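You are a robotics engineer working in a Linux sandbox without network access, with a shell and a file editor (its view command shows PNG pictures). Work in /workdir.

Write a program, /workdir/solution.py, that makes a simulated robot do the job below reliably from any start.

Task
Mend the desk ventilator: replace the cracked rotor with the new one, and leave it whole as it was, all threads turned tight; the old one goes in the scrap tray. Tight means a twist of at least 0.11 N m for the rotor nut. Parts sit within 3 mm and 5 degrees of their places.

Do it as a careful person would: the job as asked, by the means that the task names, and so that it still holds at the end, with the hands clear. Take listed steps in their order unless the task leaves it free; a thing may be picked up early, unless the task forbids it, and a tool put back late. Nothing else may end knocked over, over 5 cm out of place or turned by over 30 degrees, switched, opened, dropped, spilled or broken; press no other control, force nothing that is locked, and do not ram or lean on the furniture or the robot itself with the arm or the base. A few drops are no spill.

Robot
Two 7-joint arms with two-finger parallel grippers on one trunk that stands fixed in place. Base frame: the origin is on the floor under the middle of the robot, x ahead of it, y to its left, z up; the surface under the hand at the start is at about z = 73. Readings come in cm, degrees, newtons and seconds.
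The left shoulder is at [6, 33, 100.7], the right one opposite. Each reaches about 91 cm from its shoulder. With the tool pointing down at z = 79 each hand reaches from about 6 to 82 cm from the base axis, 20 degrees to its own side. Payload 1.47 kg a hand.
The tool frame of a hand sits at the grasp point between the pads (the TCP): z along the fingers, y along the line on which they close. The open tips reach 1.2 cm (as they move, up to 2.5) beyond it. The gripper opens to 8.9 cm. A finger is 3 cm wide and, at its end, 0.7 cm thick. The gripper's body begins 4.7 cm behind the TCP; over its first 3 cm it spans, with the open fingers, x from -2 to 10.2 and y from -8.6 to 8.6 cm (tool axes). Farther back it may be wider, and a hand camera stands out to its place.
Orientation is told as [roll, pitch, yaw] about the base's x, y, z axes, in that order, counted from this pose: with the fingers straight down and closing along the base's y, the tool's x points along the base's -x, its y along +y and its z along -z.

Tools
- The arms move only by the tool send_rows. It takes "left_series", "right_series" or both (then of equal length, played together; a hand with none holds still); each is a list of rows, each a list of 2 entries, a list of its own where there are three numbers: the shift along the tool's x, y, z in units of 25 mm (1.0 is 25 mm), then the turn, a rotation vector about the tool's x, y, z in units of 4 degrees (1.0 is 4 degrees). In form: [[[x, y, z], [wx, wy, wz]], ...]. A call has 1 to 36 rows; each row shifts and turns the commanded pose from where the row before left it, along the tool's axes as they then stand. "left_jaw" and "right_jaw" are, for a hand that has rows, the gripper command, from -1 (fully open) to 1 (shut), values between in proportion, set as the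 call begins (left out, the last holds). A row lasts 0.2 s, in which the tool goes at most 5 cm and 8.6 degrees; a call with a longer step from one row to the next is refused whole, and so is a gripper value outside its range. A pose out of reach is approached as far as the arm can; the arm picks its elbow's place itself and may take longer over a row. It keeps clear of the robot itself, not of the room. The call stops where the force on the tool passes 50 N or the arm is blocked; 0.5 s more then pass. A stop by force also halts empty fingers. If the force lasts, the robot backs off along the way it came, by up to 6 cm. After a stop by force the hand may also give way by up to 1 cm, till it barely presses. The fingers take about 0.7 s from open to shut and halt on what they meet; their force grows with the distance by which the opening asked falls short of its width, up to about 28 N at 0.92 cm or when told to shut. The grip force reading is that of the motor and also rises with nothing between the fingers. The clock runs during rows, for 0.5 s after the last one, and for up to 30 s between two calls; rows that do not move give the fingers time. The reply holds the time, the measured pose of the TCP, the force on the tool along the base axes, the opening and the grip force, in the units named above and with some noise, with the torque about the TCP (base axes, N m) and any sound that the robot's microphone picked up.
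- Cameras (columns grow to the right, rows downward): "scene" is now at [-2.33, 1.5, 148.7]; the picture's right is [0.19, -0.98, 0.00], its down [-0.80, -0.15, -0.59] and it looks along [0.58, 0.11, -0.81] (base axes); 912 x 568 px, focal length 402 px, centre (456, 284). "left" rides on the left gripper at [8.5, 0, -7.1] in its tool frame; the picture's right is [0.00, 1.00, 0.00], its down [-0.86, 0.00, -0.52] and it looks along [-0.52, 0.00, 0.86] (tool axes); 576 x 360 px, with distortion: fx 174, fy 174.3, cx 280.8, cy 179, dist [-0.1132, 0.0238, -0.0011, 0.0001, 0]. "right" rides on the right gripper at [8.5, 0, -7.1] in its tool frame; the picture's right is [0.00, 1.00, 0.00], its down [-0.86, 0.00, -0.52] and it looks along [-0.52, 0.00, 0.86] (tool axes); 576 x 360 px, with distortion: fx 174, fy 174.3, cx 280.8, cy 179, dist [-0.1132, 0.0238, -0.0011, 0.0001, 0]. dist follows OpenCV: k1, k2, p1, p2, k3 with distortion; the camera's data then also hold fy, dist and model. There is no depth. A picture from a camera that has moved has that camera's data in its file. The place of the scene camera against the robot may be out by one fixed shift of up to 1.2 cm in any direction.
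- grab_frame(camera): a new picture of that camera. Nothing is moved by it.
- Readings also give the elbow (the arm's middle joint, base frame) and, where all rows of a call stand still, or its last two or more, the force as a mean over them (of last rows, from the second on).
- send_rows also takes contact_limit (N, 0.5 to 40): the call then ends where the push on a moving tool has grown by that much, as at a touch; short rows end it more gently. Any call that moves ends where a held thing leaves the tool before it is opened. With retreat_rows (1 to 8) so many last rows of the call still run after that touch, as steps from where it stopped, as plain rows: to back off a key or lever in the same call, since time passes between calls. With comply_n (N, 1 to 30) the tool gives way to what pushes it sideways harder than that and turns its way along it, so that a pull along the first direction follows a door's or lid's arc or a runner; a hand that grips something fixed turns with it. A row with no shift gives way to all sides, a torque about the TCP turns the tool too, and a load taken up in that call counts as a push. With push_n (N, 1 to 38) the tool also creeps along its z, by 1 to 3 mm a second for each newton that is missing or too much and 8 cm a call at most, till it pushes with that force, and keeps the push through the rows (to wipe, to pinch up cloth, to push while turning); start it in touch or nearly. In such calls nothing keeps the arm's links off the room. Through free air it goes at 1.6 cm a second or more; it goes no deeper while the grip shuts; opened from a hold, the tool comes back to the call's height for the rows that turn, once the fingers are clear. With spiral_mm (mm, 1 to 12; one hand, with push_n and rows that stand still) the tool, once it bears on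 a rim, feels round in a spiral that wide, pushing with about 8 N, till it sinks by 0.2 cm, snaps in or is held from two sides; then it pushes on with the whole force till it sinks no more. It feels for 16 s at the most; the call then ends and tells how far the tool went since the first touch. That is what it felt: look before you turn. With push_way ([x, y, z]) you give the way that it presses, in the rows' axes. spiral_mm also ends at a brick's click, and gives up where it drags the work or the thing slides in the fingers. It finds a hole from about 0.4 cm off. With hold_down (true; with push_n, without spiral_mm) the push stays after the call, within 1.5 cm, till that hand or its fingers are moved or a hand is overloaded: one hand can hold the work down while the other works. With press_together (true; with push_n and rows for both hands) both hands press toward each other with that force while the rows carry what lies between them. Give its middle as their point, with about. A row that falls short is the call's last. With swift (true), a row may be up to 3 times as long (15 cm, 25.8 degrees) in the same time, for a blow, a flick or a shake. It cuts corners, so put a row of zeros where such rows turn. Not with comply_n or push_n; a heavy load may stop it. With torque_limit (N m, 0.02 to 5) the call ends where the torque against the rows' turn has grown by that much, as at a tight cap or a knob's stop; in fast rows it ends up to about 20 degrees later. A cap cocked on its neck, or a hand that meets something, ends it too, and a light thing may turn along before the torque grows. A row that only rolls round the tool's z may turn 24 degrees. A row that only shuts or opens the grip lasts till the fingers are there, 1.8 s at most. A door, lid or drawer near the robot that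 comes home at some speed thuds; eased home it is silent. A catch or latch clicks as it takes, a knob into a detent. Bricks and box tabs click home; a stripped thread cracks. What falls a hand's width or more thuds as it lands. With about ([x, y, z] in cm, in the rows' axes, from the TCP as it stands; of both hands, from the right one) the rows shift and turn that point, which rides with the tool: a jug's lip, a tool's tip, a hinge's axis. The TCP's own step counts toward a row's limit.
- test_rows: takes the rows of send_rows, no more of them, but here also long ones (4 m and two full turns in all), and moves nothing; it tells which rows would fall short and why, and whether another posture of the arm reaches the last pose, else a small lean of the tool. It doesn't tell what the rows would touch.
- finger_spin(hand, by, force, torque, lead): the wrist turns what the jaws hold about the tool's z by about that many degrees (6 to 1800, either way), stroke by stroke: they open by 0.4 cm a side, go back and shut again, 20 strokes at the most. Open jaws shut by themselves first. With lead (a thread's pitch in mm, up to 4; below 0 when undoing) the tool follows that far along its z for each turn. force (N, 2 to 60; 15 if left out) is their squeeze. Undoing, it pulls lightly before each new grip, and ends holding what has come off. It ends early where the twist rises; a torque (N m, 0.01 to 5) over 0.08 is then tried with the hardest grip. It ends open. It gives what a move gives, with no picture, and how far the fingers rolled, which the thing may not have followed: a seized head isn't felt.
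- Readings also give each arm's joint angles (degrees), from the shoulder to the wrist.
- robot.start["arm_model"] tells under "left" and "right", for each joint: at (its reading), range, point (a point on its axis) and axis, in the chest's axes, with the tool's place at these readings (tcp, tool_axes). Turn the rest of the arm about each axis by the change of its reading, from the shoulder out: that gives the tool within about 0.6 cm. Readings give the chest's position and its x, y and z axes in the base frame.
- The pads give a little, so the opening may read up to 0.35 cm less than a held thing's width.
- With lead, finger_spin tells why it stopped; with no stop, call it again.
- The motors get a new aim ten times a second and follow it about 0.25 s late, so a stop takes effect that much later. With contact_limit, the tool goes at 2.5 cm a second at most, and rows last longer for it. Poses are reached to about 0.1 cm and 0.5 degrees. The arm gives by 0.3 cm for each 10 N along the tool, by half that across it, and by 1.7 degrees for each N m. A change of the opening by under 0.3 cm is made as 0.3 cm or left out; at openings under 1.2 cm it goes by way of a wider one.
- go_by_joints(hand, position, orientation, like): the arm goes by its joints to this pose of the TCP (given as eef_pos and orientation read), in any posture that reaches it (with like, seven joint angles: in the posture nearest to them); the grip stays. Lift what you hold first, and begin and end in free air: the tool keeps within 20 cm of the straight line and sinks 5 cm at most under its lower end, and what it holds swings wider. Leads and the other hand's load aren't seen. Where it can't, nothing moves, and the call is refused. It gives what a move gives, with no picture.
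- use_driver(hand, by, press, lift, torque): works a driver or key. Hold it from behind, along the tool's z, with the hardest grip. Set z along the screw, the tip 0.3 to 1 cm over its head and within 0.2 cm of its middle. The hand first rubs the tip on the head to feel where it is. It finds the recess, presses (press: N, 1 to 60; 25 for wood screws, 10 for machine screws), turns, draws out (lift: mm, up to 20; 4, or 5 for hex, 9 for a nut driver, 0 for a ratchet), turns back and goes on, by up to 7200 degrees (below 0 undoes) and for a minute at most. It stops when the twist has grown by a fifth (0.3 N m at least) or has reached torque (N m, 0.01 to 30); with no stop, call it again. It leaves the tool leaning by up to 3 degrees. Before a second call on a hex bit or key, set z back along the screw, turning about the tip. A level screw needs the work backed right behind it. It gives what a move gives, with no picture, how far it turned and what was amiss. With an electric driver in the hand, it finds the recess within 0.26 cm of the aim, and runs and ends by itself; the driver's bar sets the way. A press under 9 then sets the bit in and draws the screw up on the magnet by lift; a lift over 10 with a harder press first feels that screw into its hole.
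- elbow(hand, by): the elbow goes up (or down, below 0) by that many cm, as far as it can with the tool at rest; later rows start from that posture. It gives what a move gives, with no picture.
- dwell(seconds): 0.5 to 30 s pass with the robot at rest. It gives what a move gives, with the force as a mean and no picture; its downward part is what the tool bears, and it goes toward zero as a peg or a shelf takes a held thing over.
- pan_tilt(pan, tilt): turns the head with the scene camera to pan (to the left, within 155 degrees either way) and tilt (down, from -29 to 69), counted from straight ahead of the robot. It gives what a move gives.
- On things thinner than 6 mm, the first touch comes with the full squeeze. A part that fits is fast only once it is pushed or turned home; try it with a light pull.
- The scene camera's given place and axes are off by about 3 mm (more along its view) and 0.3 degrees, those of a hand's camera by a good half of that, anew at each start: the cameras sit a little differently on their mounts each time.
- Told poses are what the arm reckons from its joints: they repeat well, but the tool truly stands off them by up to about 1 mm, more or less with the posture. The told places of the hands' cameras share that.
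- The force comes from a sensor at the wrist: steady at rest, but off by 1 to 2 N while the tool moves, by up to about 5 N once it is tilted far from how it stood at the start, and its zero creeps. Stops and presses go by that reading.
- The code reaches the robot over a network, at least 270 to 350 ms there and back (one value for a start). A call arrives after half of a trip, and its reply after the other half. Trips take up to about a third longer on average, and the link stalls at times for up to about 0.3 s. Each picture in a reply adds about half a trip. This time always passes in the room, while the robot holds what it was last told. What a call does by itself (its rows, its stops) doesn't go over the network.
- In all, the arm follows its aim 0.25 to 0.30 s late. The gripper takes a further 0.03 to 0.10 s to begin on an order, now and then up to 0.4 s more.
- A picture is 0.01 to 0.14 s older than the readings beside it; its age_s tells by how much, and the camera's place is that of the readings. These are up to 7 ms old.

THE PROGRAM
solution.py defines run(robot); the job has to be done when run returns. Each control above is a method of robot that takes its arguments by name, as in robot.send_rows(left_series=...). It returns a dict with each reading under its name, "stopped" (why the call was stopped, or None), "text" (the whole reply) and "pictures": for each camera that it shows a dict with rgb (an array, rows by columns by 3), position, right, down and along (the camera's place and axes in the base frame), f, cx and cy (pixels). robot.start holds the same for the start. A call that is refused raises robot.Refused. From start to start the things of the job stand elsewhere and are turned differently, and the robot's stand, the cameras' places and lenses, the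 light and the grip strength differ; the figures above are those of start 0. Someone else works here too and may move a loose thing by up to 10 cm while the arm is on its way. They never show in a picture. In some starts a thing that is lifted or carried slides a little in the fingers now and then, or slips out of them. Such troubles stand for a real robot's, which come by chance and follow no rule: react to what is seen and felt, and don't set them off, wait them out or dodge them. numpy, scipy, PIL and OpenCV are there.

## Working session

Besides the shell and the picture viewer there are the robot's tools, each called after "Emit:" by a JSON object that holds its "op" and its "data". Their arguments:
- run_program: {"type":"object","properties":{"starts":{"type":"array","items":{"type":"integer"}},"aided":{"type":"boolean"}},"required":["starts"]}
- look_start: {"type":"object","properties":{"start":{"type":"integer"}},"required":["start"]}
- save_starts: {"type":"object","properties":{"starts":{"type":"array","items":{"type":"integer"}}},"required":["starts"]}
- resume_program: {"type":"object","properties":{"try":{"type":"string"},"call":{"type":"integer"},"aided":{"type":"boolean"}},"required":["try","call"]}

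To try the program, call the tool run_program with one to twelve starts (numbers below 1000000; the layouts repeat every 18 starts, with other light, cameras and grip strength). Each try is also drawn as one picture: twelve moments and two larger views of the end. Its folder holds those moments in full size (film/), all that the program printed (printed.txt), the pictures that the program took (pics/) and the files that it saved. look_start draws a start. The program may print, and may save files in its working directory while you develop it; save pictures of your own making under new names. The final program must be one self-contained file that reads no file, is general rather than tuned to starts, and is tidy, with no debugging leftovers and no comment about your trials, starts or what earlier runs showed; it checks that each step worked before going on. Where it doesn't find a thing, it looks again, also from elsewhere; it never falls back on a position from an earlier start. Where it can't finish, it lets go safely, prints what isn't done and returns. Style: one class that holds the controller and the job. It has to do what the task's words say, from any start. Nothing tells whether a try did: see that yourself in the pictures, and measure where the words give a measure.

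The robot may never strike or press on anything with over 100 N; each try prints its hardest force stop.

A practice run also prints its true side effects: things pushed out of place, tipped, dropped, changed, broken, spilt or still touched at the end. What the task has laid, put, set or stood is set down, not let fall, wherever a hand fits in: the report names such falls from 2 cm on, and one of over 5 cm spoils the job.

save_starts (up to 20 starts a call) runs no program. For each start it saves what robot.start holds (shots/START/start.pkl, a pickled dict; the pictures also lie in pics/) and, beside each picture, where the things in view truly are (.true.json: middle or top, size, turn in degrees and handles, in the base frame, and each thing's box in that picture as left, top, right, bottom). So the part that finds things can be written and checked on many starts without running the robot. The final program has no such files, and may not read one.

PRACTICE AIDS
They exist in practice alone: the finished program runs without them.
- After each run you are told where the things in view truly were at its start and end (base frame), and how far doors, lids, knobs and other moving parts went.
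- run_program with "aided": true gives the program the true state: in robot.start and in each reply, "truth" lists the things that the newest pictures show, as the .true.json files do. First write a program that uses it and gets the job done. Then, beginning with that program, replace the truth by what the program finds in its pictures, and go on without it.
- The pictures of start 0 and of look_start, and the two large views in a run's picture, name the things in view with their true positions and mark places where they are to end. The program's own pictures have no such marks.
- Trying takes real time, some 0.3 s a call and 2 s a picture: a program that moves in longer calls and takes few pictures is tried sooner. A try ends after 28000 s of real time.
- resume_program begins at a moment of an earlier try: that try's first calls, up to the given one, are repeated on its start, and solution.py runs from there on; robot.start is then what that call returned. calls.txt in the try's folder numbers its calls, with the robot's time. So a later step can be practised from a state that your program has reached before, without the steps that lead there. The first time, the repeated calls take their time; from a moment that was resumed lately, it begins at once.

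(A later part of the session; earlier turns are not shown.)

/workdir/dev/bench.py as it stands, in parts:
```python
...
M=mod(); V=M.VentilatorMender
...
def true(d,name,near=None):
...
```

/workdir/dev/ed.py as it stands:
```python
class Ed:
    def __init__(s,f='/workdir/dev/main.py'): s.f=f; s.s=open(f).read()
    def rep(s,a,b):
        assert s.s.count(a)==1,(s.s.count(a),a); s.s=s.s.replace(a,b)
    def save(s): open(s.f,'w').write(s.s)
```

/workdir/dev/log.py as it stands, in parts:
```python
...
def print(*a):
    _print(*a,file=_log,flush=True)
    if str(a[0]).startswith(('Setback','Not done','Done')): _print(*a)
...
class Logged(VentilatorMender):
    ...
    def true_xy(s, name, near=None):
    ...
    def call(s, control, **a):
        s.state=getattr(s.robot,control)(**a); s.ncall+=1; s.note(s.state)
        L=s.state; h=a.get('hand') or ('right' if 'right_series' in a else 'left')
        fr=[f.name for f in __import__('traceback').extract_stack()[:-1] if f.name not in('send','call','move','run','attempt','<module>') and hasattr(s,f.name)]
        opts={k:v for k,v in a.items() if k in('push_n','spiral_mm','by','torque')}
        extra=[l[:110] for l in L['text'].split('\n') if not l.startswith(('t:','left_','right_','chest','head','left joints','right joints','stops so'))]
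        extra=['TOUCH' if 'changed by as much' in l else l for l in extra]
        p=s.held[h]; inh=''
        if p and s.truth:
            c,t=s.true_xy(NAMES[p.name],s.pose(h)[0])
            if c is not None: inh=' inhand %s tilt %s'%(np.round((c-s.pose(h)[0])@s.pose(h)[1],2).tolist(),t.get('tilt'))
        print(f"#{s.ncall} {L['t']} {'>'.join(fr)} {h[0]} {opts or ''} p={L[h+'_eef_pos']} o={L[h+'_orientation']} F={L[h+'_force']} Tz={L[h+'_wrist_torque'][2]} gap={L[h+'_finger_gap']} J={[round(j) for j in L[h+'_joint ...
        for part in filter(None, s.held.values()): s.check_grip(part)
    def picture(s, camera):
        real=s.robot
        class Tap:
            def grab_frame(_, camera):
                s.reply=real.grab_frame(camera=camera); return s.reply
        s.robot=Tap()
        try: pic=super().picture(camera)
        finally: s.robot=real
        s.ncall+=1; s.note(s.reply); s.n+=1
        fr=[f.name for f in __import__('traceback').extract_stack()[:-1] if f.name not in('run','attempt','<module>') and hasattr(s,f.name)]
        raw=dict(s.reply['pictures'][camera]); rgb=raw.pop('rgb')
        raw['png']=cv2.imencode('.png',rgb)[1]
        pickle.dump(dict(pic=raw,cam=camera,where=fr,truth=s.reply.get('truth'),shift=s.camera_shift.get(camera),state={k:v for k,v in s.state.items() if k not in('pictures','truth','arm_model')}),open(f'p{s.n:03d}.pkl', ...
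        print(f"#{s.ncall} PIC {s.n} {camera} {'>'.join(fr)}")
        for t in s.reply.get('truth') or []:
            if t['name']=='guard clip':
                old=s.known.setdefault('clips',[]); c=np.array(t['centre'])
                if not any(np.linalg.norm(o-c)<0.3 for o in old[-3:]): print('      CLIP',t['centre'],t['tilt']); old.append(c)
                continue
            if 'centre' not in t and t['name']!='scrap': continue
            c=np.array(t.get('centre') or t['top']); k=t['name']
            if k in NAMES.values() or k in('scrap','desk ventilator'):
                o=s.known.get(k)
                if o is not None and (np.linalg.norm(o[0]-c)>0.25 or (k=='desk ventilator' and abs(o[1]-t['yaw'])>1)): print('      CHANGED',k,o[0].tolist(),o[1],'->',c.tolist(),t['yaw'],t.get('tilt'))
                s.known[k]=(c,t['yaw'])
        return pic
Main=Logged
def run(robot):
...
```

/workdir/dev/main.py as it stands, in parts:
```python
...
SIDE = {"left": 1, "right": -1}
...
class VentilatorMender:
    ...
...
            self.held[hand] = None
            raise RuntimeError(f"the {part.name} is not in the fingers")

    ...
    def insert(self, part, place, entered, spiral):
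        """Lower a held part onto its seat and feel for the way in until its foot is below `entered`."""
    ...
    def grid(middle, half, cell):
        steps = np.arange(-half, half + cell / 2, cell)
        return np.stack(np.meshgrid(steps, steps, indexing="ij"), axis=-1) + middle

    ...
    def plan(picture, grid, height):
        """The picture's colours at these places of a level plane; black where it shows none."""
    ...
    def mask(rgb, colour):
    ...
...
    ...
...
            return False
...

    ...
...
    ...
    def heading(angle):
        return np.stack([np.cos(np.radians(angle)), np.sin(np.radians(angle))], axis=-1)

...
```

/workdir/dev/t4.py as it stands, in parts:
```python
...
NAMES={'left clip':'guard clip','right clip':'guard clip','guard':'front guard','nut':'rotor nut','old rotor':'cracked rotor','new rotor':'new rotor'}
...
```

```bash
        """Push straight down, giving way to the sides."""
        self.pressing[hand] = force > 1
        self.send(hand, [STILL] * 15, push_n=force, push_way=(-self.pose(hand)[1][2]).tolist(),
                  comply_n=1, **options)

    def ease(self, hand):
        if self.pressing[hand]:
            self.press(hand, 1)

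    def grip(self, hand, part, place, foot):
        height = foot + part.grip
        self.jaw(hand, part.width + part.play + 1.55)
        self.settle(hand, (*place, height + 2.5))
        self.move(hand, (*place, height), step=0.5, contact_limit=6)
        if self.state["stopped"]:
            if self.pose(hand)[0][2] > height + 1.3:
                raise RuntimeError(f"the fingers met something beside the {part.name}")
            self.shift(hand, 0.3, step=0.3)
        self.jaw(hand, 0)
        self.check_grip(hand, part)

    def check_grip(self, hand, part):
        self.places[part.name] = self.pose(hand)[0][:2]
        if abs(self.state[hand + "_finger_gap"] - part.width) > part.play:
            self.held[hand] = None
            raise RuntimeError(f"the {part.name} is not in the fingers")

    def take(self, hand, part):
        """Count a gripped part as carried from here on, and lift it."""
        self.check_grip(hand, part)
        self.held[hand] = part
        self.rise(hand)

    def pick_up(self, part):
        """Take a part from the table; one that has strayed or tumbled is first set down properly."""
        for _ in range(7):
            hand, place, foot = self.find_loose(part)
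            if foot == TABLE and part.shape and self.see_lie(self.view, place, part)[1][2] < 0.5:
                self.turn_over(hand, part, place)
                continue
            ready = foot == TABLE and hand == part.hand
            self.grip(hand, part if ready else self.any_way_up(part), place, foot)
            self.take(hand, part if ready else self.any_way_up(part))
            if ready:
                return
            self.park(hand)
        raise RuntimeError(f"the {part.name} cannot be stood up")

    def turn_over(self, hand, part, place):
        """Tip a tumbled part toward upright; where there is no room to grip it for that, move it."""
        for looks_left in (2, 1, 0):
            middle, top = self.see_lie(self.view, place, part)
            wanted = self.yaw[hand] if abs(top[2]) > 0.5 else self.bearing_of(-top)
            yaw = self.clear_yaw(hand, part, middle, wanted)
            if self.between(yaw, self.yaw[hand]) < 20 or not looks_left:
                break
            place = self.sight(hand, part, middle, TABLE, yaw, within=3.0)
            if place is None:
                return
        self.travel(hand, middle, yaw)
        self.grip(hand, self.any_way_up(part), middle, TABLE)
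        self.take(hand, self.any_way_up(part))
        self.park(hand, RIGHTING_LEAN if self.between(yaw, wanted) < 35 else 0)
        self.rest(hand)

    @staticmethod
    def any_way_up(part):
        return part._replace(width=2.6, play=1.1, grip=2.9) if part.shape else part

    def put_aside(self, part):
        """Park a part just taken off; if it was already off its seat, fetch it from where it lies."""
        if not self.held[part.hand]:
            self.pick_up(part)
        self.park(part.hand)
        self.rest("right")

    def park(self, hand, lean=0):
        part = self.held[hand]
        if part:
            self.rise(hand)
            place = self.free_place(hand, part, lean)
            yaw = self.toward_shoulder(hand, place) if lean else self.clear_yaw(hand, part, place)
            self.travel(hand, place, yaw, lean)
            self.set_down(hand, place, TABLE)

    def set_down(self, hand, place, floor):
        part = self.held[hand]
        height = floor + part.grip
        self.move(hand, (*place, height + 8.0))
        self.move(hand, (*place, height + 2.0), step=0.5, contact_limit=6)
        if not self.state["stopped"]:
            self.touch(hand, height - 2.0)
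        if self.pose(hand)[0][2] > height + 1.5:
            raise RuntimeError(f"something is in the way of the {part.name}")
        self.release(hand)

    def insert(self, part, place, entered, spiral):
        """Lower a held part onto its seat and feel for the way in until its foot is below `entered`."""
        hand = part.hand
        self.travel(hand, place, YAW[hand])
        self.settle(hand, (*place, part.seat + part.lead + part.grip + 1.2))
        self.touch(hand, part.seat + part.grip - 1.0)
        for feels_left in (2, 1, 0):
            if self.pose(hand)[0][2] - part.grip < entered:
                break
            if not feels_left:
                raise RuntimeError(f"the {part.name} does not go onto its seat")
            self.pressing[hand] = True
            self.send(hand, [STILL] * 5, push_n=5, spiral_mm=spiral)
        self.held[hand] = None

    def spin(self, way, sign, **options):
        """Turn the nut on (way 1) or off (way -1) until the reply holds `sign`."""
        self.ease("left")
        self.yaw["left"] = None
        for _ in range(5):
            self.call("finger_spin", hand="left", by=1800 * way, lead=NUT_PITCH * way, **options)
            if sign in (self.state["stopped"] or ""):
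                return
        raise RuntimeError("the nut does not run along its thread")

    def release(self, hand):
        """Open the fingers a little and go straight up."""
        self.held[hand] = None
        self.ease(hand)
        self.jaw(hand, min(self.state[hand + "_finger_gap"] + 1.6, 8.8))
        self.shift(hand, 3.0, step=1.0)

    def withdraw(self, hand):
        if self.held[hand]:
            self.touch(hand, TABLE)
        if self.held[hand] or self.pose(hand)[0][2] < CARRY - 1.0:
            self.release(hand)

    # ---------------------------------------------------------------- looking

    def picture(self, camera):
        """A new picture, with its colours balanced on the table's green."""
        picture = dict(self.robot.grab_frame(camera=camera)["pictures"][camera])
        if camera in SIDE:
            picture["position"] = picture["position"] + self.pose(camera)[1] @ self.camera_shift[camera]
        rgb = picture["rgb"].astype(np.float32)
        red, green, blue = np.moveaxis(np.log(cv2.blur(rgb, (5, 5)) + 8), -1, 0)
        table = (abs(green - (red + blue) / 2 - 0.2) < 0.09) & (abs(red - blue) < 0.4)
        if table.mean() > 0.02:
            rgb *= np.float32([60, 75, 60]) / np.median(rgb[table], axis=0)
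        picture["rgb"] = rgb
        return picture

    def scene(self, pan=5, tilt=52):
        """A picture from the head; the chart of the bare table is drawn anew from it."""
        if self.head != (pan, tilt):
            self.call("pan_tilt", pan=pan, tilt=tilt)
            self.head = pan, tilt
        picture = self.picture("scene")
        bare = self.mask(self.plan(picture, self.grid(*WORKSPACE), TABLE), "table")
        self.chart = ndimage.distance_transform_edt(ndimage.binary_closing(bare)) * WORKSPACE[2]
        return picture

    def room(self, places):
        middle, half, cell = WORKSPACE
        return ndimage.map_coordinates(self.chart, np.moveaxis(places - middle + half, -1, 0) / cell, order=1)

    def look_around(self):
        """Pictures of the table from ever more viewpoints."""
        yield self.scene()
        for hand in SIDE:
            self.rest(hand)
        for pan in (30, -25, 5):
            yield self.scene(pan)
        for hand, place in (("left", (62, 16)), ("right", (56, -12)), ("left", (42, 0)), ("right", (42, -32))):
            self.rest(OTHER[hand])
            self.travel(hand, np.array(place, float), YAW[hand])
            yield self.picture(hand)

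    def measure(self, hand, guess, height, yaw, see):
        """Hover over a feature until `see` finds it right under the tool; return its place."""
        self.travel(hand, guess, yaw, stay_low=height + STANDOFF > CARRY - 2.0)
        self.jaw(hand, 6.0)
        for _ in range(4):
            self.approach(hand, (*guess, height + STANDOFF))
            self.view = self.picture(hand)
            place = see(self.view, guess)
            if place is None or np.linalg.norm(place - guess) < 0.6:
                return place
            if np.linalg.norm(place - guess) > 3.0:
                self.travel(hand, place, yaw)
            guess = place
        return None

    def calibrate(self, hand, guess, height, see):
        """Sight one feature from opposite yaws to learn how far the camera is off its told place."""
        places, frames = [], []
        for yaw in (90 * SIDE[hand], YAW[hand]):
            places.append(self.measure(hand, guess, height, yaw, see))
            frames.append(self.pose(hand)[1][:2, :2])
        if any(place is None for place in places):
            raise RuntimeError(f"the {hand} camera does not see the ventilator")
        shift = np.linalg.solve(frames[0] - frames[1], places[1] - places[0])
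        if np.linalg.norm(shift) > 1.0:
            raise RuntimeError(f"the two views of the {hand} camera disagree")
        self.camera_shift[hand][:2] += shift

    def survey(self):
        """Measure where the ventilator stands and how it is turned."""
        for aside in ((0, 0), (-7, 0), (0, 7)):
            centre = self.measure("left", self.centre + aside, RIM_HEIGHT, YAW["left"], self.see_rim)
            if centre is not None:
                self.centre, self.bearing = centre, self.see_lug(self.view, centre)
                return
        raise RuntimeError("the ventilator's rim is not in sight")

    def on_shaft(self, part):
        """Whether the picture of the latest survey shows this part on the ventilator's axis."""
        return self.see_part(self.view, self.centre, part, part.seat, 0.6 + part.radius / 5) is not None

    def sight(self, hand, part, guess, foot, yaw, within):
        see = partial(self.see_handle, part=part, foot=foot, within=within)
        return self.measure(hand, guess, foot + part.mark, yaw, see)

    def find_loose(self, part):
        """Find a loose part and hover over it; return the hand, the place and the height of its foot."""
        for picture in self.look_around():
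            seen = self.see_part(picture, self.places.get(part.name, self.centre), part, TABLE, within=45.0)
            if seen is not None:
                hand = self.hand_for(part, seen)
                place = self.sight(hand, part, seen, TABLE, self.clear_yaw(hand, part, seen), within=12.0)
                if place is not None:
                    return hand, place, TABLE
        self.rest("right")
        place, foot = self.find_on_ventilator(part)
        hand = self.hand_for(part, place)
        self.travel(hand, place, YAW[hand])
        return hand, place, foot

    def find_on_ventilator(self, part):
        """Cross the lines of sight from two viewpoints to a part that lies on or in the ventilator."""
        eyes, ways = [], []
        for aside in ((0, 0), (-6, 0)):
            self.travel("left", self.centre + aside, YAW["left"])
            self.jaw("left", 8.8)
            picture = self.picture("left")
            place = self.see_handle(picture, self.centre, part, part.seat, within=12.0)
            if place is not None:
                eyes.append(picture["position"])
                ways.append(np.append(place, part.seat + part.mark) - eyes[-1])
        if len(eyes) == 2:
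            lengths = np.linalg.lstsq(np.column_stack([ways[0], -ways[1]]), eyes[1] - eyes[0], rcond=None)[0]
            first, second = np.array(eyes) + lengths[:, None] * np.array(ways)
            if np.linalg.norm(first - second) < 1.0 and np.linalg.norm(first[:2] - self.centre) < 13.0:
                return first[:2], first[2] - part.mark
        raise RuntimeError(f"the {part.name} is nowhere to be seen")

    def hand_for(self, part, place):
        """The part's own hand, unless the other one reaches the place better; the idle one rests."""
        hand = min(SIDE, key=lambda hand: self.strain(hand, place, 19.0) + 0.5 * (hand != part.hand))
        self.rest(OTHER[hand])
        return hand

    def find_tray(self):
        """Return the tray's place and whether the old rotor lies in it."""
        for picture in self.look_around():
            seen = self.see_tray(picture, self.centre + (5, 15), within=35.0)
            if seen is not None:
                self.rest("right")
                tray, holds_rotor = self.look_into_tray(seen)
                if tray is not None:
                    return tray, holds_rotor
        raise RuntimeError("the scrap tray is nowhere to be seen")

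    def look_into_tray(self, guess):
        lean, yaw = self.lean_for(guess), self.toward_shoulder("left", guess)
        self.travel("left", guess + (2 + 14 * np.sin(np.radians(lean))) * self.heading(yaw), yaw, lean)
        picture = self.picture("left")
        tray = self.see_tray(picture, guess, within=11.0)
        return tray, tray is not None and self.see_part(picture, tray, OLD_ROTOR, TRAY_FLOOR, 2.5) is not None

    def free_place(self, hand, part, lean):
        """The free spot of table nearest to where this part is best kept."""
        self.scene()
        grid = self.grid(*WORKSPACE)
        liked = self.centre + {"guard": (-24, -12), "right clip": (-19, -27)}.get(part.name, (-24, 6))
        lack = (np.maximum(0, max(part.radius + 2.5, 6.0) - self.chart)
                + np.maximum(0, 23 - np.linalg.norm(grid - self.centre, axis=-1))
                + np.maximum(self.strain(hand, grid, 14.5), self.strain(part.hand, grid, 14.5)))
        if lean:
            back = SHOULDER[hand] - grid
            reach = np.linalg.norm(back, axis=-1, keepdims=True)
            lack += np.maximum(0, 48 - reach[..., 0])
            for behind in (7, 14):
                lack += np.maximum(0, 7 - self.room(grid + behind * back / np.maximum(reach, 1)))
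        cost = 20 * lack + np.linalg.norm(grid - liked, axis=-1)
        return grid[np.unravel_index(cost.argmin(), cost.shape)]

    # ---------------------------------------------------------------- pictures

    @staticmethod
    def grid(middle, half, cell):
        steps = np.arange(-half, half + cell / 2, cell)
        return np.stack(np.meshgrid(steps, steps, indexing="ij"), axis=-1) + middle

    @staticmethod
    def plan(picture, grid, height):
        """The picture's colours at these places of a level plane; black where it shows none."""
        rays = np.dstack([grid, np.full(grid.shape[:2], height)]) - picture["position"]
        depth = np.maximum(rays @ picture["along"], 1.0)
        x, y = rays @ picture["right"] / depth, rays @ picture["down"] / depth
        k1, k2, p1, p2, k3 = picture.get("dist", np.zeros(5))
        r2 = x * x + y * y
        radial = 1 + r2 * (k1 + r2 * (k2 + r2 * k3))
        u = (x * radial + 2 * p1 * x * y + p2 * (r2 + 2 * x * x)) * picture["f"] + picture["cx"]
        v = (y * radial + 2 * p2 * x * y + p1 * (r2 + 2 * y * y)) * picture.get("fy", picture["f"]) + picture["cy"]
        return cv2.remap(picture["rgb"], np.float32(u), np.float32(v), cv2.INTER_LINEAR)

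    @staticmethod
    def apparent(picture, points, height):
        """Where the lines of sight to these points cross a level plane."""
        rays = points - picture["position"]
        return (picture["position"] + rays * (height - picture["position"][2]) / rays[..., 2:])[..., :2]

    @staticmethod
    def mask(rgb, colour):
        rgb = cv2.blur(rgb, (3, 3))
        red, green, blue = np.moveaxis(np.log(rgb + 8), -1, 0)
        greenness = green - (red + blue) / 2
        if colour == "table":
            return (greenness > 0.1) & (abs(red - blue) < 0.35) & (green > red)
        if colour == "teal":
            under_glare = rgb[..., 1:].min(axis=-1) - rgb[..., 0] > 24
            return (((green - red > 0.55) & (blue - red > 0.35)) | under_glare) & (blue - green < 0.1)
        if colour == "red":
            return red - green > 0.5
        if colour == "blue":
            return (blue - red > 0.4) & (blue - green > 0.25)
        if colour == "brown":
            return (red - blue > 0.25) & (red - green > -0.08) & (red - green < 0.25)
        return (greenness < 0.1) & (rgb.min(axis=-1) < 80) & (rgb.max(axis=-1) > 0)

    def see_part(self, picture, guess, part, foot, within):
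        """The middle of the patch nearest to the guess that has the part's colour and size."""
        cell, height = max(0.05, within / 200), foot + part.mark
        grid = self.grid(guess, within + part.radius + 2.0, cell)
        rgb = self.plan(picture, grid, height)
        labels, _ = ndimage.label(ndimage.binary_fill_holes(self.mask(rgb, part.colour)))
        areas = np.bincount(labels.ravel()) * cell ** 2
        others = [place for name, place in self.places.items()
                  if name != part.name and {name, part.name} <= {"left clip", "right clip"}]
        found = []
        for label in np.flatnonzero((areas > 0.4 * part.area) & (areas < 2.2 * part.area)):
            patch = labels == label
            place = grid[patch].mean(axis=0)
            if label == 0 or np.linalg.norm(place - guess) > within:
                continue
            if any(np.linalg.norm(place - other) < 2.5 for other in others):
                continue
            if foot != TABLE or self.lies_on_table(picture, np.append(place, height), part):
                found.append(place)
        return min(found, key=lambda place: np.linalg.norm(place - guess), default=None)

    def lies_on_table(self, picture, point, part):
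        """Tell a loose part from things of its colour on the ventilator, on cans and on leaflets."""
        if np.linalg.norm(self.apparent(picture, point, RIM_HEIGHT) - self.centre) < 12.5:
            return False
        radii = part.radius + np.arange(1.2, 2.4, 0.2)
        ring = point[:2] + radii[:, None, None] * self.heading(np.arange(0, 360, 4))
        return self.mask(self.plan(picture, ring, point[2]), "table").mean() > (0.45 if part.shape else 0.25)

    def see_handle(self, picture, guess, part, foot, within):
        """Where a part is gripped: the middle of its patch, or the bore in a rotor's hub."""
        place = self.see_part(picture, guess, part, foot, within)
        if place is None or "rotor" not in part.name:
            return place
        bore, contrast = self.see_bore(picture, place, foot + part.mark, within=2.2)
        return bore if contrast > 0.3 else None

    def see_bore(self, picture, guess, height, within):
        """The dot near the guess that differs most from a ring round it, and by how much it is darker."""
        grid = self.grid(guess, within, 0.05)
        around = np.concatenate([[[0, 0]], 0.8 * self.heading(np.arange(0, 360, 45))])
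        light = [ndimage.gaussian_filter(np.log(self.plan(picture, grid + aside, height).max(axis=-1) + 8), 3)
                 for aside in around]
        contrast = np.min(light[1:], axis=0) - light[0]
        return grid[np.unravel_index(contrast.argmax(), contrast.shape)], contrast.max()

    def see_lie(self, picture, place, part):
        """Match a small part's outline to its ways of lying; return its middle and where its top points."""
        height, half, cell = TABLE + part.mark, 3.5, 0.05
        grid = self.grid(place, half, cell)
        seen = ndimage.binary_fill_holes(self.mask(self.plan(picture, grid, height), part.colour))
        circle = self.heading(np.arange(0, 360, 15))
        drums = np.array([[(*(radius * way), level - 1.0) for way in circle for level in (bottom, top)]
                          for bottom, top, radius in part.shape])

        def outline(points):
            drawn = np.zeros(seen.shape, np.uint8)
            for drum in (self.apparent(picture, points, height) - place + half) / cell:
                cv2.fillConvexPoly(drawn, cv2.convexHull(np.int32(drum[:, ::-1].round())), 1)
            return drawn > 0

        matches = []
        for lie in [(0, 0), (180, 0)] + [(tilt, way) for tilt in (90, 108) for way in range(0, 360, 10)]:
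            turn = Rotation.from_euler("yz", lie, degrees=True).as_matrix()
            points, top = drums @ turn.T, turn[:, 2]
            middle = np.append(place, TABLE - points[..., 2].min())
            middle[:2] += place - grid[outline(points + middle)].mean(axis=0)
            drawn = outline(points + middle)
            score = (drawn & seen).sum() / (drawn | seen).sum() + 0.03 * (lie == (0, 0))
            mouth = middle - top
            sight = picture["position"] - mouth
            if sight @ top < -0.3 * np.linalg.norm(sight):
                score += 0.08 if self.see_bore(picture, mouth[:2], mouth[2], 0.4)[1] > 0.2 else -0.08
            matches.append((score, middle[:2], top))
        return max(matches, key=lambda match: match[0])[1:]

    def see_rim(self, picture, guess):
        """The middle of the ventilator's rim, from its outer edge on the camera's side."""
        ways = self.heading(self.bearing_of(-picture["down"]) + np.arange(-110, 111, 2))
        middles = self.grid(guess, 11.0, 0.25).reshape(-1, 1, 2)
        inner, outer = (self.plan(picture, middles + (RIM_RADIUS + beyond) * ways[::2], RIM_HEIGHT).min(axis=-1)
                        for beyond in (-0.2, 0.35))
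        step = np.clip(np.log((inner + 8) / (outer + 8)), -0.6, 0.6).mean(axis=1)
        middle = middles[step.argmax(), 0]
        radii = RIM_RADIUS + np.arange(-0.8, 0.8, 0.02)
        for _ in range(2):
            white = self.plan(picture, middle + radii[:, None, None] * ways, RIM_HEIGHT).min(axis=-1)
            slope = ndimage.gaussian_filter(white, (6, 0.7), order=(1, 0), mode="nearest")
            edge = radii[20:-20][slope[20:-20].argmin(axis=0)]
            fit = least_squares(lambda circle: ways @ circle[:2] + circle[2] - edge, [0, 0, RIM_RADIUS],
                                loss="cauchy", f_scale=0.05)
            middle = middle + fit.x[:2]
        return middle if step.max() > 0.2 and np.mean(abs(fit.fun) < 0.1) > 0.4 else None

    def see_lug(self, picture, centre):
        """The bearing of the left lug, bare or with its clip on: it is redder than the table behind it."""
        angles, radii = np.arange(45, 135, 0.2), np.arange(10.5, 11.6, 0.1)
        light = np.log(self.plan(picture, centre + radii[:, None, None] * self.heading(angles), RIM_HEIGHT) + 8)
        level = np.median(light[..., 0] - 0.7 * light[..., 1], axis=0)
        labels, count = ndimage.label(level > np.percentile(level, 35) + 0.15)
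        spans = [angles[labels == label] for label in range(1, count + 1)]
        bearings = [span.mean() for span in spans if 11 < np.ptp(span) < 22]
        if not bearings and self.bearing is None:
            raise RuntimeError("the ventilator's lug is not in sight")
        return min(bearings, key=lambda bearing: abs(bearing - (self.bearing or 90)), default=self.bearing)

    def see_tray(self, picture, guess, within):
        """The middle of the best match to a dark square of the tray's size."""
        cell, margin = 0.2, 16.0
        grid = self.grid(guess, within + margin, cell)
        dark = np.float32(self.mask(self.plan(picture, grid, TRAY_RIM), "dark"))
        offsets = self.grid((0, 0), margin, cell)
        best = np.full(2, -1.0)
        for angle in range(0, 90, 5):
            beyond = abs(offsets @ self.heading(np.array([angle, angle + 90])).T).max(axis=-1) - TRAY_WIDTH / 2
            inside, around = beyond < 0, (beyond >= 0) & (beyond < 2.0)
            pattern = np.float32(inside / inside.sum() - around / around.sum())
            best = np.maximum(cv2.matchTemplate(dark, pattern, cv2.TM_CCORR), best if angle else -1)
        peak = np.array(np.unravel_index(best.argmax(), best.shape))
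        return guess - within + peak * cell if best.max() > 0.5 else None

    # ---------------------------------------------------------------- geometry

    def peg(self, hand):
        return self.centre + SIDE[hand] * PEG_RADIUS * self.heading(self.bearing) + self.peg_shift[hand]

    @staticmethod
    def heading(angle):
        return np.stack([np.cos(np.radians(angle)), np.sin(np.radians(angle))], axis=-1)

    @staticmethod
    def bearing_of(way):
        return np.degrees(np.arctan2(way[1], way[0]))

    @staticmethod
    def between(first, second):
        return abs((first - second + 180) % 360 - 180)

    def toward_shoulder(self, hand, place):
        """The yaw at which the wrist joint is centred over a place."""
        return SIDE[hand] * (SIDE[hand] * self.bearing_of(np.subtract(SHOULDER[hand], place[:2])) % 360)

    @staticmethod
    def strain(hand, places, span):
        """How far places lie outside a band round the distance at which the arm works best."""
        return np.maximum(0, abs(np.linalg.norm(places - SHOULDER[hand], axis=-1) - 49.5) - span)

    @staticmethod
    def lean_for(place):
        """How far the left tool has to lean to reach a place."""
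        beyond = np.linalg.norm(place - SHOULDER["left"]) - 68.0
        return np.degrees(np.arcsin(np.clip(beyond / 24.0, 0, 0.58)))

    @staticmethod
    def lean_rise(lean):
        """How much lower the fingers' lowest corner lies when the tool leans."""
        return FINGERTIP * (np.cos(np.radians(lean)) - 1) + 1.5 * np.sin(np.radians(lean))

    def clear_yaw(self, hand, part, place, wanted=None):
        """The yaw nearest to the wanted one at which the hand, low over a place, keeps off everything."""
        middle = self.toward_shoulder(hand, place)
        if wanted is None:
            wanted = SIDE[hand] * min(abs(YAW[hand]), abs(middle) + 120)

        def cost(yaw):
            frame = self.heading(np.array([yaw + 180, yaw + 90]))
            body = place + [(12, 0), (0, 7), (0, -7)] @ frame
            fingers = place + [(1.5, 3.6), (1.5, -3.6), (-1.5, 3.6), (-1.5, -3.6)] @ frame
            lack = max(0.0, 15.0 - np.linalg.norm(body - self.centre, axis=1).min())
            lack += max(0.0, body[0, 1] - max(self.centre[1] + 36.0, place[1]))
            if part.shape:
                lack += 2 * np.sum(self.room(fingers) < 0.4) + 0.7 * np.sum(self.room(body) < 0.4)
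            return lack + self.between(yaw, wanted) / 200
        return min((SIDE[hand] * yaw for yaw in range(0, 331, 15) if abs(yaw - abs(middle)) < 160), key=cost)

    @classmethod
    def axes(cls, yaw, lean=0.0, toward=None):
        """The tool's axes, pointing down, with the wrist leaning toward a bearing (the yaw's own)."""
        hinge = np.append(cls.heading((yaw if toward is None else toward) + 90), 0)
        turn = Rotation.from_rotvec(np.radians(lean) * hinge) * Rotation.from_euler("z", yaw, degrees=True)
        return turn.as_matrix() * [-1, 1, -1]

    def pose(self, hand):
        turn = Rotation.from_euler("xyz", self.state[hand + "_orientation"], degrees=True)
        return np.array(self.state[hand + "_eef_pos"], float), turn.as_matrix() * [-1, 1, -1]

    # ---------------------------------------------------------------- moving

    def call(self, control, **arguments):
        self.state = getattr(self.robot, control)(**arguments)
        for hand in filter(self.held.get, SIDE):
            self.check_grip(hand, self.held[hand])

    def send(self, hand, rows, **options):
        self.call("send_rows", **{hand + "_series": rows}, **options)

    def jaw(self, hand, gap):
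        if abs(self.state[hand + "_finger_gap"] - gap) > 0.3:
            self.send(hand, [STILL], **{hand + "_jaw": 1 - gap / 4.44})

    def move(self, hand, point, axes=None, step=2.5, **options):
        """Go straight to a pose; only a move with a contact limit may be stopped short."""
        start, frame = self.pose(hand)
        way = np.subtract(point, start)
        turn = Rotation.from_matrix(frame.T @ (frame if axes is None else axes)).as_rotvec()
        count = int(min(36, max(1, np.ceil(np.linalg.norm(way) / step), np.ceil(np.linalg.norm(turn) / 0.11))))
        rows = [[(way @ frame @ Rotation.from_rotvec(turn * i / count).as_matrix() / count / 2.5).tolist(),
                 (np.degrees(turn) / count / 4).tolist()] for i in range(count)]
        self.send(hand, rows, **options)
        if self.state["stopped"] and "contact_limit" not in options:
            self.yaw[hand] = None
            raise RuntimeError(self.state["stopped"])

    def shift(self, hand, up, step):
        self.move(hand, self.pose(hand)[0] + [0, 0, up], step=step)

    def approach(self, hand, point):
        """Go to a point near the work, ready to stop at a touch."""
        if np.linalg.norm(self.pose(hand)[0] - point) > 0.25:
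            self.move(hand, point, self.aim[hand], step=0.5, contact_limit=8)
            if self.state["stopped"]:
                raise RuntimeError(f"the {hand} hand met something on its way")

    def settle(self, hand, point):
        """Approach a point and take out what is left of the error."""
        self.approach(hand, point)
        for _ in range(2):
            error = np.subtract(point, self.pose(hand)[0])
            if np.linalg.norm(error[:2]) < 0.06:
                break
            self.move(hand, point - 0.3 * error)

    def touch(self, hand, lowest):
        self.move(hand, (*self.pose(hand)[0][:2], lowest), step=0.2, contact_limit=2.5)
        if not self.state["stopped"]:
            raise RuntimeError("nothing was felt under the hand")

    def rise(self, hand):
        if self.pressing[hand] and not self.held[hand]:
            self.release(hand)
        self.ease(hand)
        up = CARRY - self.pose(hand)[0][2]
        if up > 1.0:
            self.shift(hand, up, step=2.0)

    def travel(self, hand, place, yaw, lean=0.0, stay_low=False):
        """Go over a place at carrying height; a wide turn of the wrist is made at the resting place."""
        if self.yaw[hand] is None or abs(yaw - self.yaw[hand]) > 50:
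            self.rest(hand)
            self.swing(hand, yaw)
        self.yaw[hand], self.aim[hand] = yaw, self.axes(yaw, lean)
        if np.linalg.norm(self.pose(hand)[0][:2] - place) > 1.0:
            self.rise(hand)
        elif stay_low:
            return
        self.move(hand, (*place, np.clip(self.pose(hand)[0][2], CARRY, CARRY + 2)), self.aim[hand])

    def rest(self, hand):
        """Go to the resting place; by the joints if the posture is unknown or the elbow has wandered."""
        if np.linalg.norm(self.pose(hand)[0] - REST[hand]) > 1.0:
            self.rise(hand)
            if self.yaw[hand] is None or abs(self.state[hand + "_joint angles"][2]) > 50:
                self.swing(hand, YAW[hand])
            else:
                self.move(hand, REST[hand], self.axes(self.yaw[hand]))

    def swing(self, hand, yaw):
        """Take up a yaw at the resting place, with the elbow up and the wrist well within its range."""
        if yaw != self.yaw[hand] or np.linalg.norm(self.pose(hand)[0] - REST[hand]) > 1.0:
            middle = abs(self.toward_shoulder(hand, REST[hand]))
            self.call("go_by_joints", hand=hand, position=list(REST[hand]),
                      orientation=[0, 0, (yaw + 180) % 360 - 180],
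                      like=[180 - middle, -16, 0, 122, 0, 75, SIDE[hand] * yaw - middle])
            self.yaw[hand] = yaw


def run(robot):
    VentilatorMender(robot).run()
E
cat > dev/t4.py <<'E'
import sys,time; sys.path.insert(0,'/workdir/dev')
from bench import *
NAMES={'left clip':'guard clip','right clip':'guard clip','guard':'front guard','nut':'rotor nut','old rotor':'cracked rotor','new rotor':'new rotor'}
shift=pickle.load(open('/tmp/shift.pkl','rb'))
np.set_printoptions(precision=2,suppress=True,linewidth=200)
res={}; fan={}
def rec(k,d,e,c,fr=np.eye(2)):
    if e is None: print('MISS',k,d['run'],d['n']); return
    err=(e-c[:2])@fr; res.setdefault(k,[]).append(err)
    if np.linalg.norm(err)>(2.5 if 'scene' in k else 0.7): print('BAD',k,d['run'],d['n'],err)
for d in pics('',sys.argv[1] if len(sys.argv)>1 else '02[5-6]*'):
    hand=d['cam']; w=d['where']
    if hand=='left': d['shift']=np.append(shift[d['run']],0)
    v,p=prog(d,None,hand=='left')
    c,t=true(d,'desk ventilator')
    if c is not None: fan[d['run']]=c[:2]
    v.centre=fan[d['run']]
    fr=np.eye(2) if hand=='scene' else v.pose(hand)[1][:2,:2]
    if hand=='scene':
        if w==['find_ventilator']: rec('scene fan',d,v.see_part(p,M.WORKSPACE[0],M.GUARD,M.GUARD.seat,32.0),c)
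        if 'find_tray' in w: rec('scene tray',d,v.see_tray(p,v.centre+(5,15),35.0),true(d,'scrap')[0])
        for part in(M.NEW_ROTOR,M.GUARD,M.NUT,M.CLIPS['left'],M.OLD_ROTOR):
            cs=[np.array(t['centre']) for t in d['truth'] if t['name']==NAMES[part.name] and t['centre'][2]<76]
            e=v.see_part(p,v.centre,part,73.0,45.0)
            if not cs:
                if e is not None: print('FALSE',part.name,d['run'],d['n'],e)
            elif part.name!='old rotor': rec('scene '+part.name,d,e,min(cs,key=lambda c:0 if e is None else np.linalg.norm(c[:2]-e)))
    elif 'survey' in w and c is not None:
        e=v.see_rim(p,c[:2]+np.random.uniform(-5,5,2)); rec('rim',d,e,c,fr)
        res.setdefault('lug',[]).append([v.see_lug(p,e)-t['yaw']-180])
        v.view=p; v.centre=e
        for part in(M.NUT,M.OLD_ROTOR,M.NEW_ROTOR):
            if w[0] in('find_ventilator','take_clip_off','take_guard_off','fit_clip'): continue
            cc,tt=true(d,NAMES[part.name]); on=cc is not None and cc[2]>80
            if on!=v.on_shaft(part): print('ONSHAFT',part.name,on,d['run'],d['n'],w[0])
    elif 'look_at_tray' in w:
        c,t=true(d,'scrap'); e=v.see_tray(p,c[:2]+np.random.uniform(-3,3,2),11.0); rec('tray',d,e,c)
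        if e is not None and (v.see_part(p,e,M.OLD_ROTOR,M.TRAY_FLOOR,2.5) is not None)!=('find_tray' not in w): print('INTRAY',d['run'],d['n'])
    elif 'sight' in w or hand=='right':
        part={'take_guard_off':M.GUARD,'fit_guard':M.GUARD,'unscrew_nut':M.NUT,'screw_nut_on':M.NUT,'fit_new_rotor':M.NEW_ROTOR}.get(w[0]) or M.CLIPS[hand]
        c,t=true(d,NAMES[part.name],v.pose(hand)[0])
        if c is None or np.linalg.norm(c[:2]-v.pose(hand)[0][:2])>3: continue
        foot=73.0 if c[2]<78 else part.seat
        e=v.see_handle(p,c[:2]+0.3,part,foot,12.0 if foot==73 else 1.5); rec(f'{hand} {part.name} {foot}',d,e,c,fr)
        if part.shape and foot==73 and e is not None:
            t0=time.time(); m,top=v.see_lie(p,e,part)
            if t['tilt']>5 or top[2]<0.9: print('LIE',part.name,d['run'],d['n'],t['tilt'],t['yaw'],top,m-c[:2],round(time.time()-t0,2))
for k,a in res.items():
    a=np.array(a); print(k,len(a),'mean',a.mean(0),'sd',a.std(0),'min',a.min(0),'max',a.max(0))
E
time python3 dev/t4.py 2>&1 | tail -100
```

```text
Traceback (most recent call last):
  File "/workdir/dev/t4.py", line 11, in <module>
    for d in pics('',sys.argv[1] if len(sys.argv)>1 else '02[5-6]*'):
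             ~~~~^^^^^^^^^^^^^^^^^^^^^^^^^^^^^^^^^^^^^^^^^^^^^^^^^^^
  File "/workdir/dev/bench.py", line 19, in pics
    if any(all((w[1:] not in tag) if w[0]=='!' else (w in tag) for w in alt.split('+')) for alt in sel.split('|')):
       ~~~^^^^^^^^^^^^^^^^^^^^^^^^^^^^^^^^^^^^^^^^^^^^^^^^^^^^^^^^^^^^^^^^^^^^^^^^^^^^^^^^^^^^^^^^^^^^^^^^^^^^^^^^
  File "/workdir/dev/bench.py", line 19, in <genexpr>
    if any(all((w[1:] not in tag) if w[0]=='!' else (w in tag) for w in alt.split('+')) for alt in sel.split('|')):
           ~~~^^^^^^^^^^^^^^^^^^^^^^^^^^^^^^^^^^^^^^^^^^^^^^^^^^^^^^^^^^^^^^^^^^^^^^^^^
  File "/workdir/dev/bench.py", line 19, in <genexpr>
    if any(all((w[1:] not in tag) if w[0]=='!' else (w in tag) for w in alt.split('+')) for alt in sel.split('|')):
                                     ~^^^
IndexError: string index out of range
real	0m0.766s
user	0m0.685s
sys	0m0.101s
```

```bash
cd /workdir && sed -i "s/pics('',/pics(':',/" dev/t4.py && time python3 dev/t4.py 2>&1 | tail -100
```

```text
Traceback (most recent call last):
  File "/workdir/dev/t4.py", line 17, in <module>
    v.centre=fan[d['run']]
             ~~~^^^^^^^^^^
KeyError: '025_start0'
real	0m0.502s
user	0m0.639s
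sys	0m0.052s
```

```bash
cd /workdir && python3 - <<'E'
s=open('dev/t4.py').read()
s=s.replace("""    if c is not None: fan[d['run']]=c[:2]
""","""    if w==['find_ventilator']: c=true(d,'front guard')[0]
    if c is not None: fan[d['run']]=c[:2]
""")
open('dev/t4.py','w').write(s)
E
time python3 dev/t4.py 2>&1 | tail -100
```

```text
BAD scene new rotor 026_start13 12 [-2.76 -1.39]
FALSE old rotor 026_start13 12 [ 54.03 -22.23]
BAD scene new rotor 026_start13 15 [-2.74 -1.38]
FALSE old rotor 026_start13 15 [ 54.12 -22.78]
ONSHAFT old rotor True 026_start13 16 unscrew_nut
BAD scene new rotor 026_start13 18 [-2.74 -1.37]
FALSE old rotor 026_start13 18 [ 54.03 -22.84]
BAD scene new rotor 026_start13 20 [-2.76 -1.39]
BAD scene guard 026_start13 20 [ 0.58 24.08]
FALSE old rotor 026_start13 20 [ 54.1  -22.75]
BAD scene new rotor 026_start13 24 [-2.76 -1.39]
BAD scene guard 026_start13 24 [ 0.58 24.07]
BAD scene guard 026_start13 27 [ 0.58 24.08]
ONSHAFT new rotor True 026_start13 29 tighten_nut
ONSHAFT new rotor True 026_start13 30 fit_guard
FALSE old rotor 026_start2 1 [ 55.33 -25.79]
FALSE old rotor 026_start2 9 [ 55.36 -25.76]
FALSE old rotor 026_start2 12 [ 55.17 -25.79]
FALSE old rotor 026_start2 15 [ 55.45 -25.77]
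ONSHAFT old rotor True 026_start2 16 unscrew_nut
FALSE old rotor 026_start2 18 [ 55.35 -25.9 ]
FALSE old rotor 026_start2 20 [ 55.24 -25.82]
LIE nut 026_start2 28 0 -134.0 [-0.98  0.17  0.  ] [0.26 0.05] 0.05
FALSE old rotor 026_start3 1 [ 56.48 -27.59]
FALSE old rotor 026_start3 9 [ 56.78 -27.43]
FALSE old rotor 026_start3 12 [ 56.67 -27.41]
FALSE old rotor 026_start3 15 [ 56.6  -27.51]
FALSE old rotor 026_start3 19 [ 56.68 -27.81]
ONSHAFT old rotor True 026_start3 20 unscrew_nut
FALSE old rotor 026_start3 22 [ 56.59 -27.55]
FALSE old rotor 026_start3 24 [ 56.61 -27.7 ]
ONSHAFT new rotor True 026_start3 33 tighten_nut
ONSHAFT new rotor True 026_start3 34 tighten_nut
ONSHAFT new rotor True 026_start3 35 fit_guard
FALSE old rotor 026_start4 1 [ 54.54 -22.81]
FALSE old rotor 026_start4 9 [ 54.63 -22.79]
FALSE old rotor 026_start4 12 [ 54.49 -22.83]
FALSE old rotor 026_start4 15 [ 54.29 -23.  ]
ONSHAFT old rotor True 026_start4 16 unscrew_nut
FALSE old rotor 026_start4 18 [ 54.26 -23.35]
BAD scene guard 026_start4 20 [ 1.55 23.72]
FALSE old rotor 026_start4 20 [ 54.73 -23.01]
BAD scene guard 026_start4 24 [ 1.55 23.75]
BAD scene guard 026_start4 27 [ 1.54 23.72]
LIE nut 026_start4 28 0 -88.0 [-0.17 -0.98  0.  ] [-0.04  0.32] 0.05
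ONSHAFT new rotor True 026_start4 29 tighten_nut
ONSHAFT new rotor True 026_start4 30 fit_guard
FALSE old rotor 026_start5 1 [ 56.71 -29.79]
FALSE old rotor 026_start5 9 [ 56.73 -29.91]
FALSE old rotor 026_start5 12 [ 56.41 -29.51]
FALSE old rotor 026_start5 15 [ 55.42 -27.52]
ONSHAFT old rotor True 026_start5 16 unscrew_nut
FALSE old rotor 026_start5 18 [ 55.46 -27.69]
FALSE old rotor 026_start5 20 [ 55.43 -27.62]
ONSHAFT new rotor True 026_start5 29 tighten_nut
ONSHAFT new rotor True 026_start5 30 fit_guard
FALSE old rotor 026_start6 1 [ 59.57 -22.13]
FALSE old rotor 026_start6 9 [ 59.67 -22.24]
FALSE old rotor 026_start6 12 [ 59.78 -21.79]
FALSE old rotor 026_start6 15 [ 59.53 -22.24]
ONSHAFT old rotor True 026_start6 16 unscrew_nut
FALSE old rotor 026_start6 18 [ 59.44 -22.42]
FALSE old rotor 026_start6 20 [ 59.55 -22.51]
ONSHAFT new rotor True 026_start6 29 tighten_nut
ONSHAFT new rotor True 026_start6 30 fit_guard
FALSE old rotor 026_start8 1 [ 55.59 -26.56]
FALSE old rotor 026_start8 9 [ 55.58 -26.43]
FALSE old rotor 026_start8 12 [ 55.46 -26.59]
FALSE old rotor 026_start8 15 [ 55.63 -26.8 ]
ONSHAFT old rotor True 026_start8 16 unscrew_nut
FALSE old rotor 026_start8 18 [ 55.51 -26.84]
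FALSE old rotor 026_start8 20 [ 55.62 -26.76]
FALSE old rotor 026_start9 1 [ 54.92 -26.99]
FALSE old rotor 026_start9 9 [ 54.87 -27.14]
FALSE old rotor 026_start9 12 [ 54.95 -26.89]
FALSE old rotor 026_start9 15 [ 55.16 -27.12]
ONSHAFT old rotor True 026_start9 16 unscrew_nut
BAD scene new rotor 026_start9 18 [-1.79 -2.54]
FALSE old rotor 026_start9 18 [ 54.9  -27.42]
FALSE old rotor 026_start9 20 [ 54.93 -27.3 ]
LIE nut 026_start9 28 0 -134.0 [-0.5  -0.87  0.  ] [0.14 0.13] 0.04
ONSHAFT new rotor True 026_start9 30 fit_guard
scene fan 15 mean [-0.54  0.03] sd [0.6  0.49] min [-1.81 -0.79] max [0.95 0.86]
scene new rotor 107 mean [-1.23 -1.01] sd [0.7  0.48] min [-2.76 -2.54] max [ 0.03 -0.08]
rim 190 mean [-0. -0.] sd [0.04 0.03] min [-0.09 -0.07] max [0.09 0.09]
lug 190 mean [-0.06] sd [0.33] min [-0.9] max [0.7]
right right clip 86.1 45 mean [-0.04 -0.11] sd [0.1  0.08] min [-0.27 -0.26] max [0.14 0.03]
left left clip 86.1 15 mean [-0.    0.01] sd [0.03 0.03] min [-0.04 -0.04] max [0.06 0.07]
scene left clip 139 mean [-0.16  0.04] sd [0.49 0.47] min [-1.21 -0.66] max [1.41 1.18]
left guard 85.5 16 mean [ 0.03 -0.05] sd [0.05 0.04] min [-0.05 -0.12] max [0.12 0.02]
left nut 85.0 15 mean [-0.01 -0.04] sd [0.05 0.04] min [-0.09 -0.1 ] max [0.09 0.01]
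scene guard 75 mean [-0.07  3.04] sd [0.66 7.82] min [-1.31 -0.58] max [ 1.55 24.77]
scene tray 15 mean [-0.4  -0.23] sd [0.71 0.41] min [-2.  -0.8] max [1.1 0.5]
scene nut 45 mean [-0.21  0.03] sd [0.51 0.45] min [-1.33 -0.7 ] max [0.89 0.74]
tray 30 mean [-0.05  0.02] sd [0.1  0.16] min [-0.21 -0.25] max [0.2  0.47]
left new rotor 73.0 15 mean [-0.03 -0.02] sd [0.08 0.09] min [-0.18 -0.23] max [0.08 0.1 ]
left nut 73.0 15 mean [-0.03 -0.01] sd [0.06 0.06] min [-0.13 -0.11] max [0.06 0.09]
left guard 73.0 15 mean [-0.04 -0.02] sd [0.06 0.04] min [-0.2  -0.09] max [0.06 0.06]
left left clip 73.0 14 mean [0.01 0.02] sd [0.05 0.04] min [-0.07 -0.02] max [0.08 0.09]
right right clip 73.0 19 mean [-0.15 -0.1 ] sd [0.29 0.09] min [-0.66 -0.2 ] max [0.22 0.08]
real	1m1.624s
user	0m57.468s
sys	0m6.341s
```

```bash
cd /workdir && python3 - <<'E'
import sys; sys.path.insert(0,'dev')
from ed import Ed
e=Ed()
e.rep("""        labels, _ = ndimage.label(ndimage.binary_fill_holes(self.mask(rgb, part.colour)))
""","""        labels, _ = ndimage.label(ndimage.binary_fill_holes(self.mask(rgb, part.colour)))
""")
e.rep("""            patch = labels == label
            place = grid[patch].mean(axis=0)
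            if label == 0 or np.linalg.norm(place - guess) > within:
                continue
""","""            patch = grid[labels == label]
            place = patch.mean(axis=0)
            if np.linalg.norm(place - guess) > within or np.linalg.norm(patch - place, axis=1).max() > 1.4 * part.radius + 1.5:
                continue
""")
e.rep("""        radii = part.radius + np.arange(1.2, 2.4, 0.2)
        ring = point[:2] + radii[:, None, None] * self.heading(np.arange(0, 360, 4))
        return self.mask(self.plan(picture, ring, point[2]), "table").mean() > (0.45 if part.shape else 0.25)
""","""        ways = self.heading(np.arange(0, 360, 4))
        inside, outside = (self.mask(self.plan(picture, point[:2] + radii[:, None, None] * ways, point[2]), "table").mean()
                           for radii in (part.radius * np.arange(0.3, 0.6, 0.05), part.radius + np.arange(1.2, 2.4, 0.2)))
        self.dbg = inside, outside
        return inside < 0.6 and outside > (0.45 if part.shape else 0.25)
""")
e.save()
s=open('dev/log.py').read()
s=s.replace("        for part in filter(None, s.held.values()): s.check_grip(part)","        for hand in filter(s.held.get, SIDE): s.check_grip(hand, s.held[hand])")
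s=s.replace("""Main=Logged""","""    def see_lie(s,picture,place,part):
        m,top=super().see_lie(picture,place,part)
        c,t=s.true_xy(NAMES[part.name],place)
        print('      LIE',part.name,m.round(2),top.round(2),'true',None if c is None else (c.tolist(),t['tilt'],t['yaw']))
        return m,top
Main=Logged""")
s=s.replace("""shift=s.camera_shift.get(camera),""","""shift=s.camera_shift.get(camera),centre=s.centre,places=s.places,""")
open('dev/log.py','w').write(s)
s=open('dev/t4.py').read()
s=s.replace("""            if w[0] in('find_ventilator','take_clip_off','take_guard_off','fit_clip'): continue
""","""            if w[0] in('find_ventilator','take_clip_off','take_guard_off','fit_clip'): continue
            if part is not M.NUT and true(d,'rotor nut')[0] is not None and true(d,'rotor nut')[0][2]>80: continue
            q=v.see_part(p,e,part,part.seat,5)
            if q is not None: res.setdefault('shaft '+part.name,[]).append(q-e)
""").replace("""            elif part.name!='old rotor': rec(""","""            elif part.name!='old rotor':
                if e is not None and part.name!='left clip': res.setdefault('ring '+part.name,[]).append((v.lies_on_table(p,np.append(e,73+part.mark),part),v.dbg)[1])
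                rec(""")
open('dev/t4.py','w').write(s)
E
python3 dev/t4.py 2>&1 | grep -v "BAD scene new" | tail -60
```

```text
LIE right clip 025_start15 16 110 112.0 [ 0.82  0.48 -0.31] [ 0.14 -0.17] 0.05
LIE nut 025_start15 32 0 -89.0 [-0. -1.  0.] [-0.04  0.22] 0.04
LIE right clip 025_start15 42 110 112.0 [ 0.82  0.48 -0.31] [ 0.13 -0.15] 0.05
LIE right clip 025_start15 45 180 -89.0 [ 0.  0. -1.] [ 0.17 -0.02] 0.04
LIE right clip 025_start15 48 180 -88.0 [ 0.  0. -1.] [ 0.17 -0.02] 0.05
LIE right clip 025_start15 51 180 -88.0 [ 0.  0. -1.] [ 0.18 -0.03] 0.04
LIE right clip 025_start15 54 180 -88.0 [ 0.  0. -1.] [ 0.13 -0.04] 0.05
LIE nut 026_start11 30 0 -124.0 [-0.17  0.98  0.  ] [0.08 0.11] 0.05
LIE nut 026_start2 28 0 -134.0 [-0.98  0.17  0.  ] [0.26 0.05] 0.04
LIE nut 026_start4 28 0 -88.0 [-0.17 -0.98  0.  ] [-0.04  0.32] 0.05
LIE nut 026_start9 28 0 -134.0 [-0.5  -0.87  0.  ] [0.14 0.13] 0.04
scene fan 15 mean [-0.54  0.03] sd [0.6  0.49] min [-1.81 -0.79] max [0.95 0.86]
ring new rotor 107 mean [0.17 0.99] sd [0.04 0.05] min [0.05 0.72] max [0.24 1.  ]
scene new rotor 107 mean [-1.23 -1.01] sd [0.7  0.48] min [-2.76 -2.54] max [ 0.03 -0.08]
rim 190 mean [-0. -0.] sd [0.04 0.03] min [-0.09 -0.07] max [0.09 0.09]
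lug 190 mean [-0.06] sd [0.33] min [-0.9] max [0.7]
right right clip 86.1 45 mean [-0.04 -0.11] sd [0.1  0.08] min [-0.27 -0.26] max [0.14 0.03]
left left clip 86.1 15 mean [-0.    0.01] sd [0.03 0.03] min [-0.04 -0.04] max [0.06 0.07]
scene left clip 139 mean [-0.16  0.04] sd [0.49 0.47] min [-1.21 -0.66] max [1.41 1.18]
left guard 85.5 16 mean [ 0.03 -0.05] sd [0.05 0.04] min [-0.05 -0.12] max [0.12 0.02]
shaft nut 50 mean [ 0.01 -0.02] sd [0.05 0.05] min [-0.08 -0.12] max [0.1  0.08]
left nut 85.0 15 mean [-0.01 -0.04] sd [0.05 0.04] min [-0.09 -0.1 ] max [0.09 0.01]
ring guard 75 mean [0.07 0.95] sd [0.08 0.04] min [0.   0.86] max [0.4 1. ]
scene guard 75 mean [-0.32  0.16] sd [0.5  0.51] min [-1.31 -0.58] max [0.92 0.94]
shaft old rotor 15 mean [-0.08  0.78] sd [0.03 0.02] min [-0.17  0.73] max [-0.03  0.81]
scene tray 15 mean [-0.4  -0.23] sd [0.71 0.41] min [-2.  -0.8] max [1.1 0.5]
ring nut 45 mean [0. 1.] sd [0. 0.] min [0. 1.] max [0. 1.]
scene nut 45 mean [-0.21  0.03] sd [0.51 0.45] min [-1.33 -0.7 ] max [0.89 0.74]
tray 30 mean [-0.03  0.01] sd [0.1  0.16] min [-0.25 -0.27] max [0.19 0.49]
left new rotor 73.0 15 mean [-0.03 -0.02] sd [0.08 0.09] min [-0.18 -0.23] max [0.08 0.1 ]
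shaft new rotor 15 mean [-0.1   0.75] sd [0.04 0.04] min [-0.16  0.69] max [-0.05  0.85]
left nut 73.0 15 mean [-0.03 -0.01] sd [0.06 0.06] min [-0.13 -0.11] max [0.06 0.09]
left guard 73.0 15 mean [-0.04 -0.02] sd [0.06 0.04] min [-0.2  -0.09] max [0.06 0.06]
left left clip 73.0 14 mean [0.01 0.02] sd [0.05 0.04] min [-0.07 -0.02] max [0.08 0.09]
right right clip 73.0 19 mean [-0.15 -0.1 ] sd [0.29 0.09] min [-0.66 -0.2 ] max [0.22 0.08]
```

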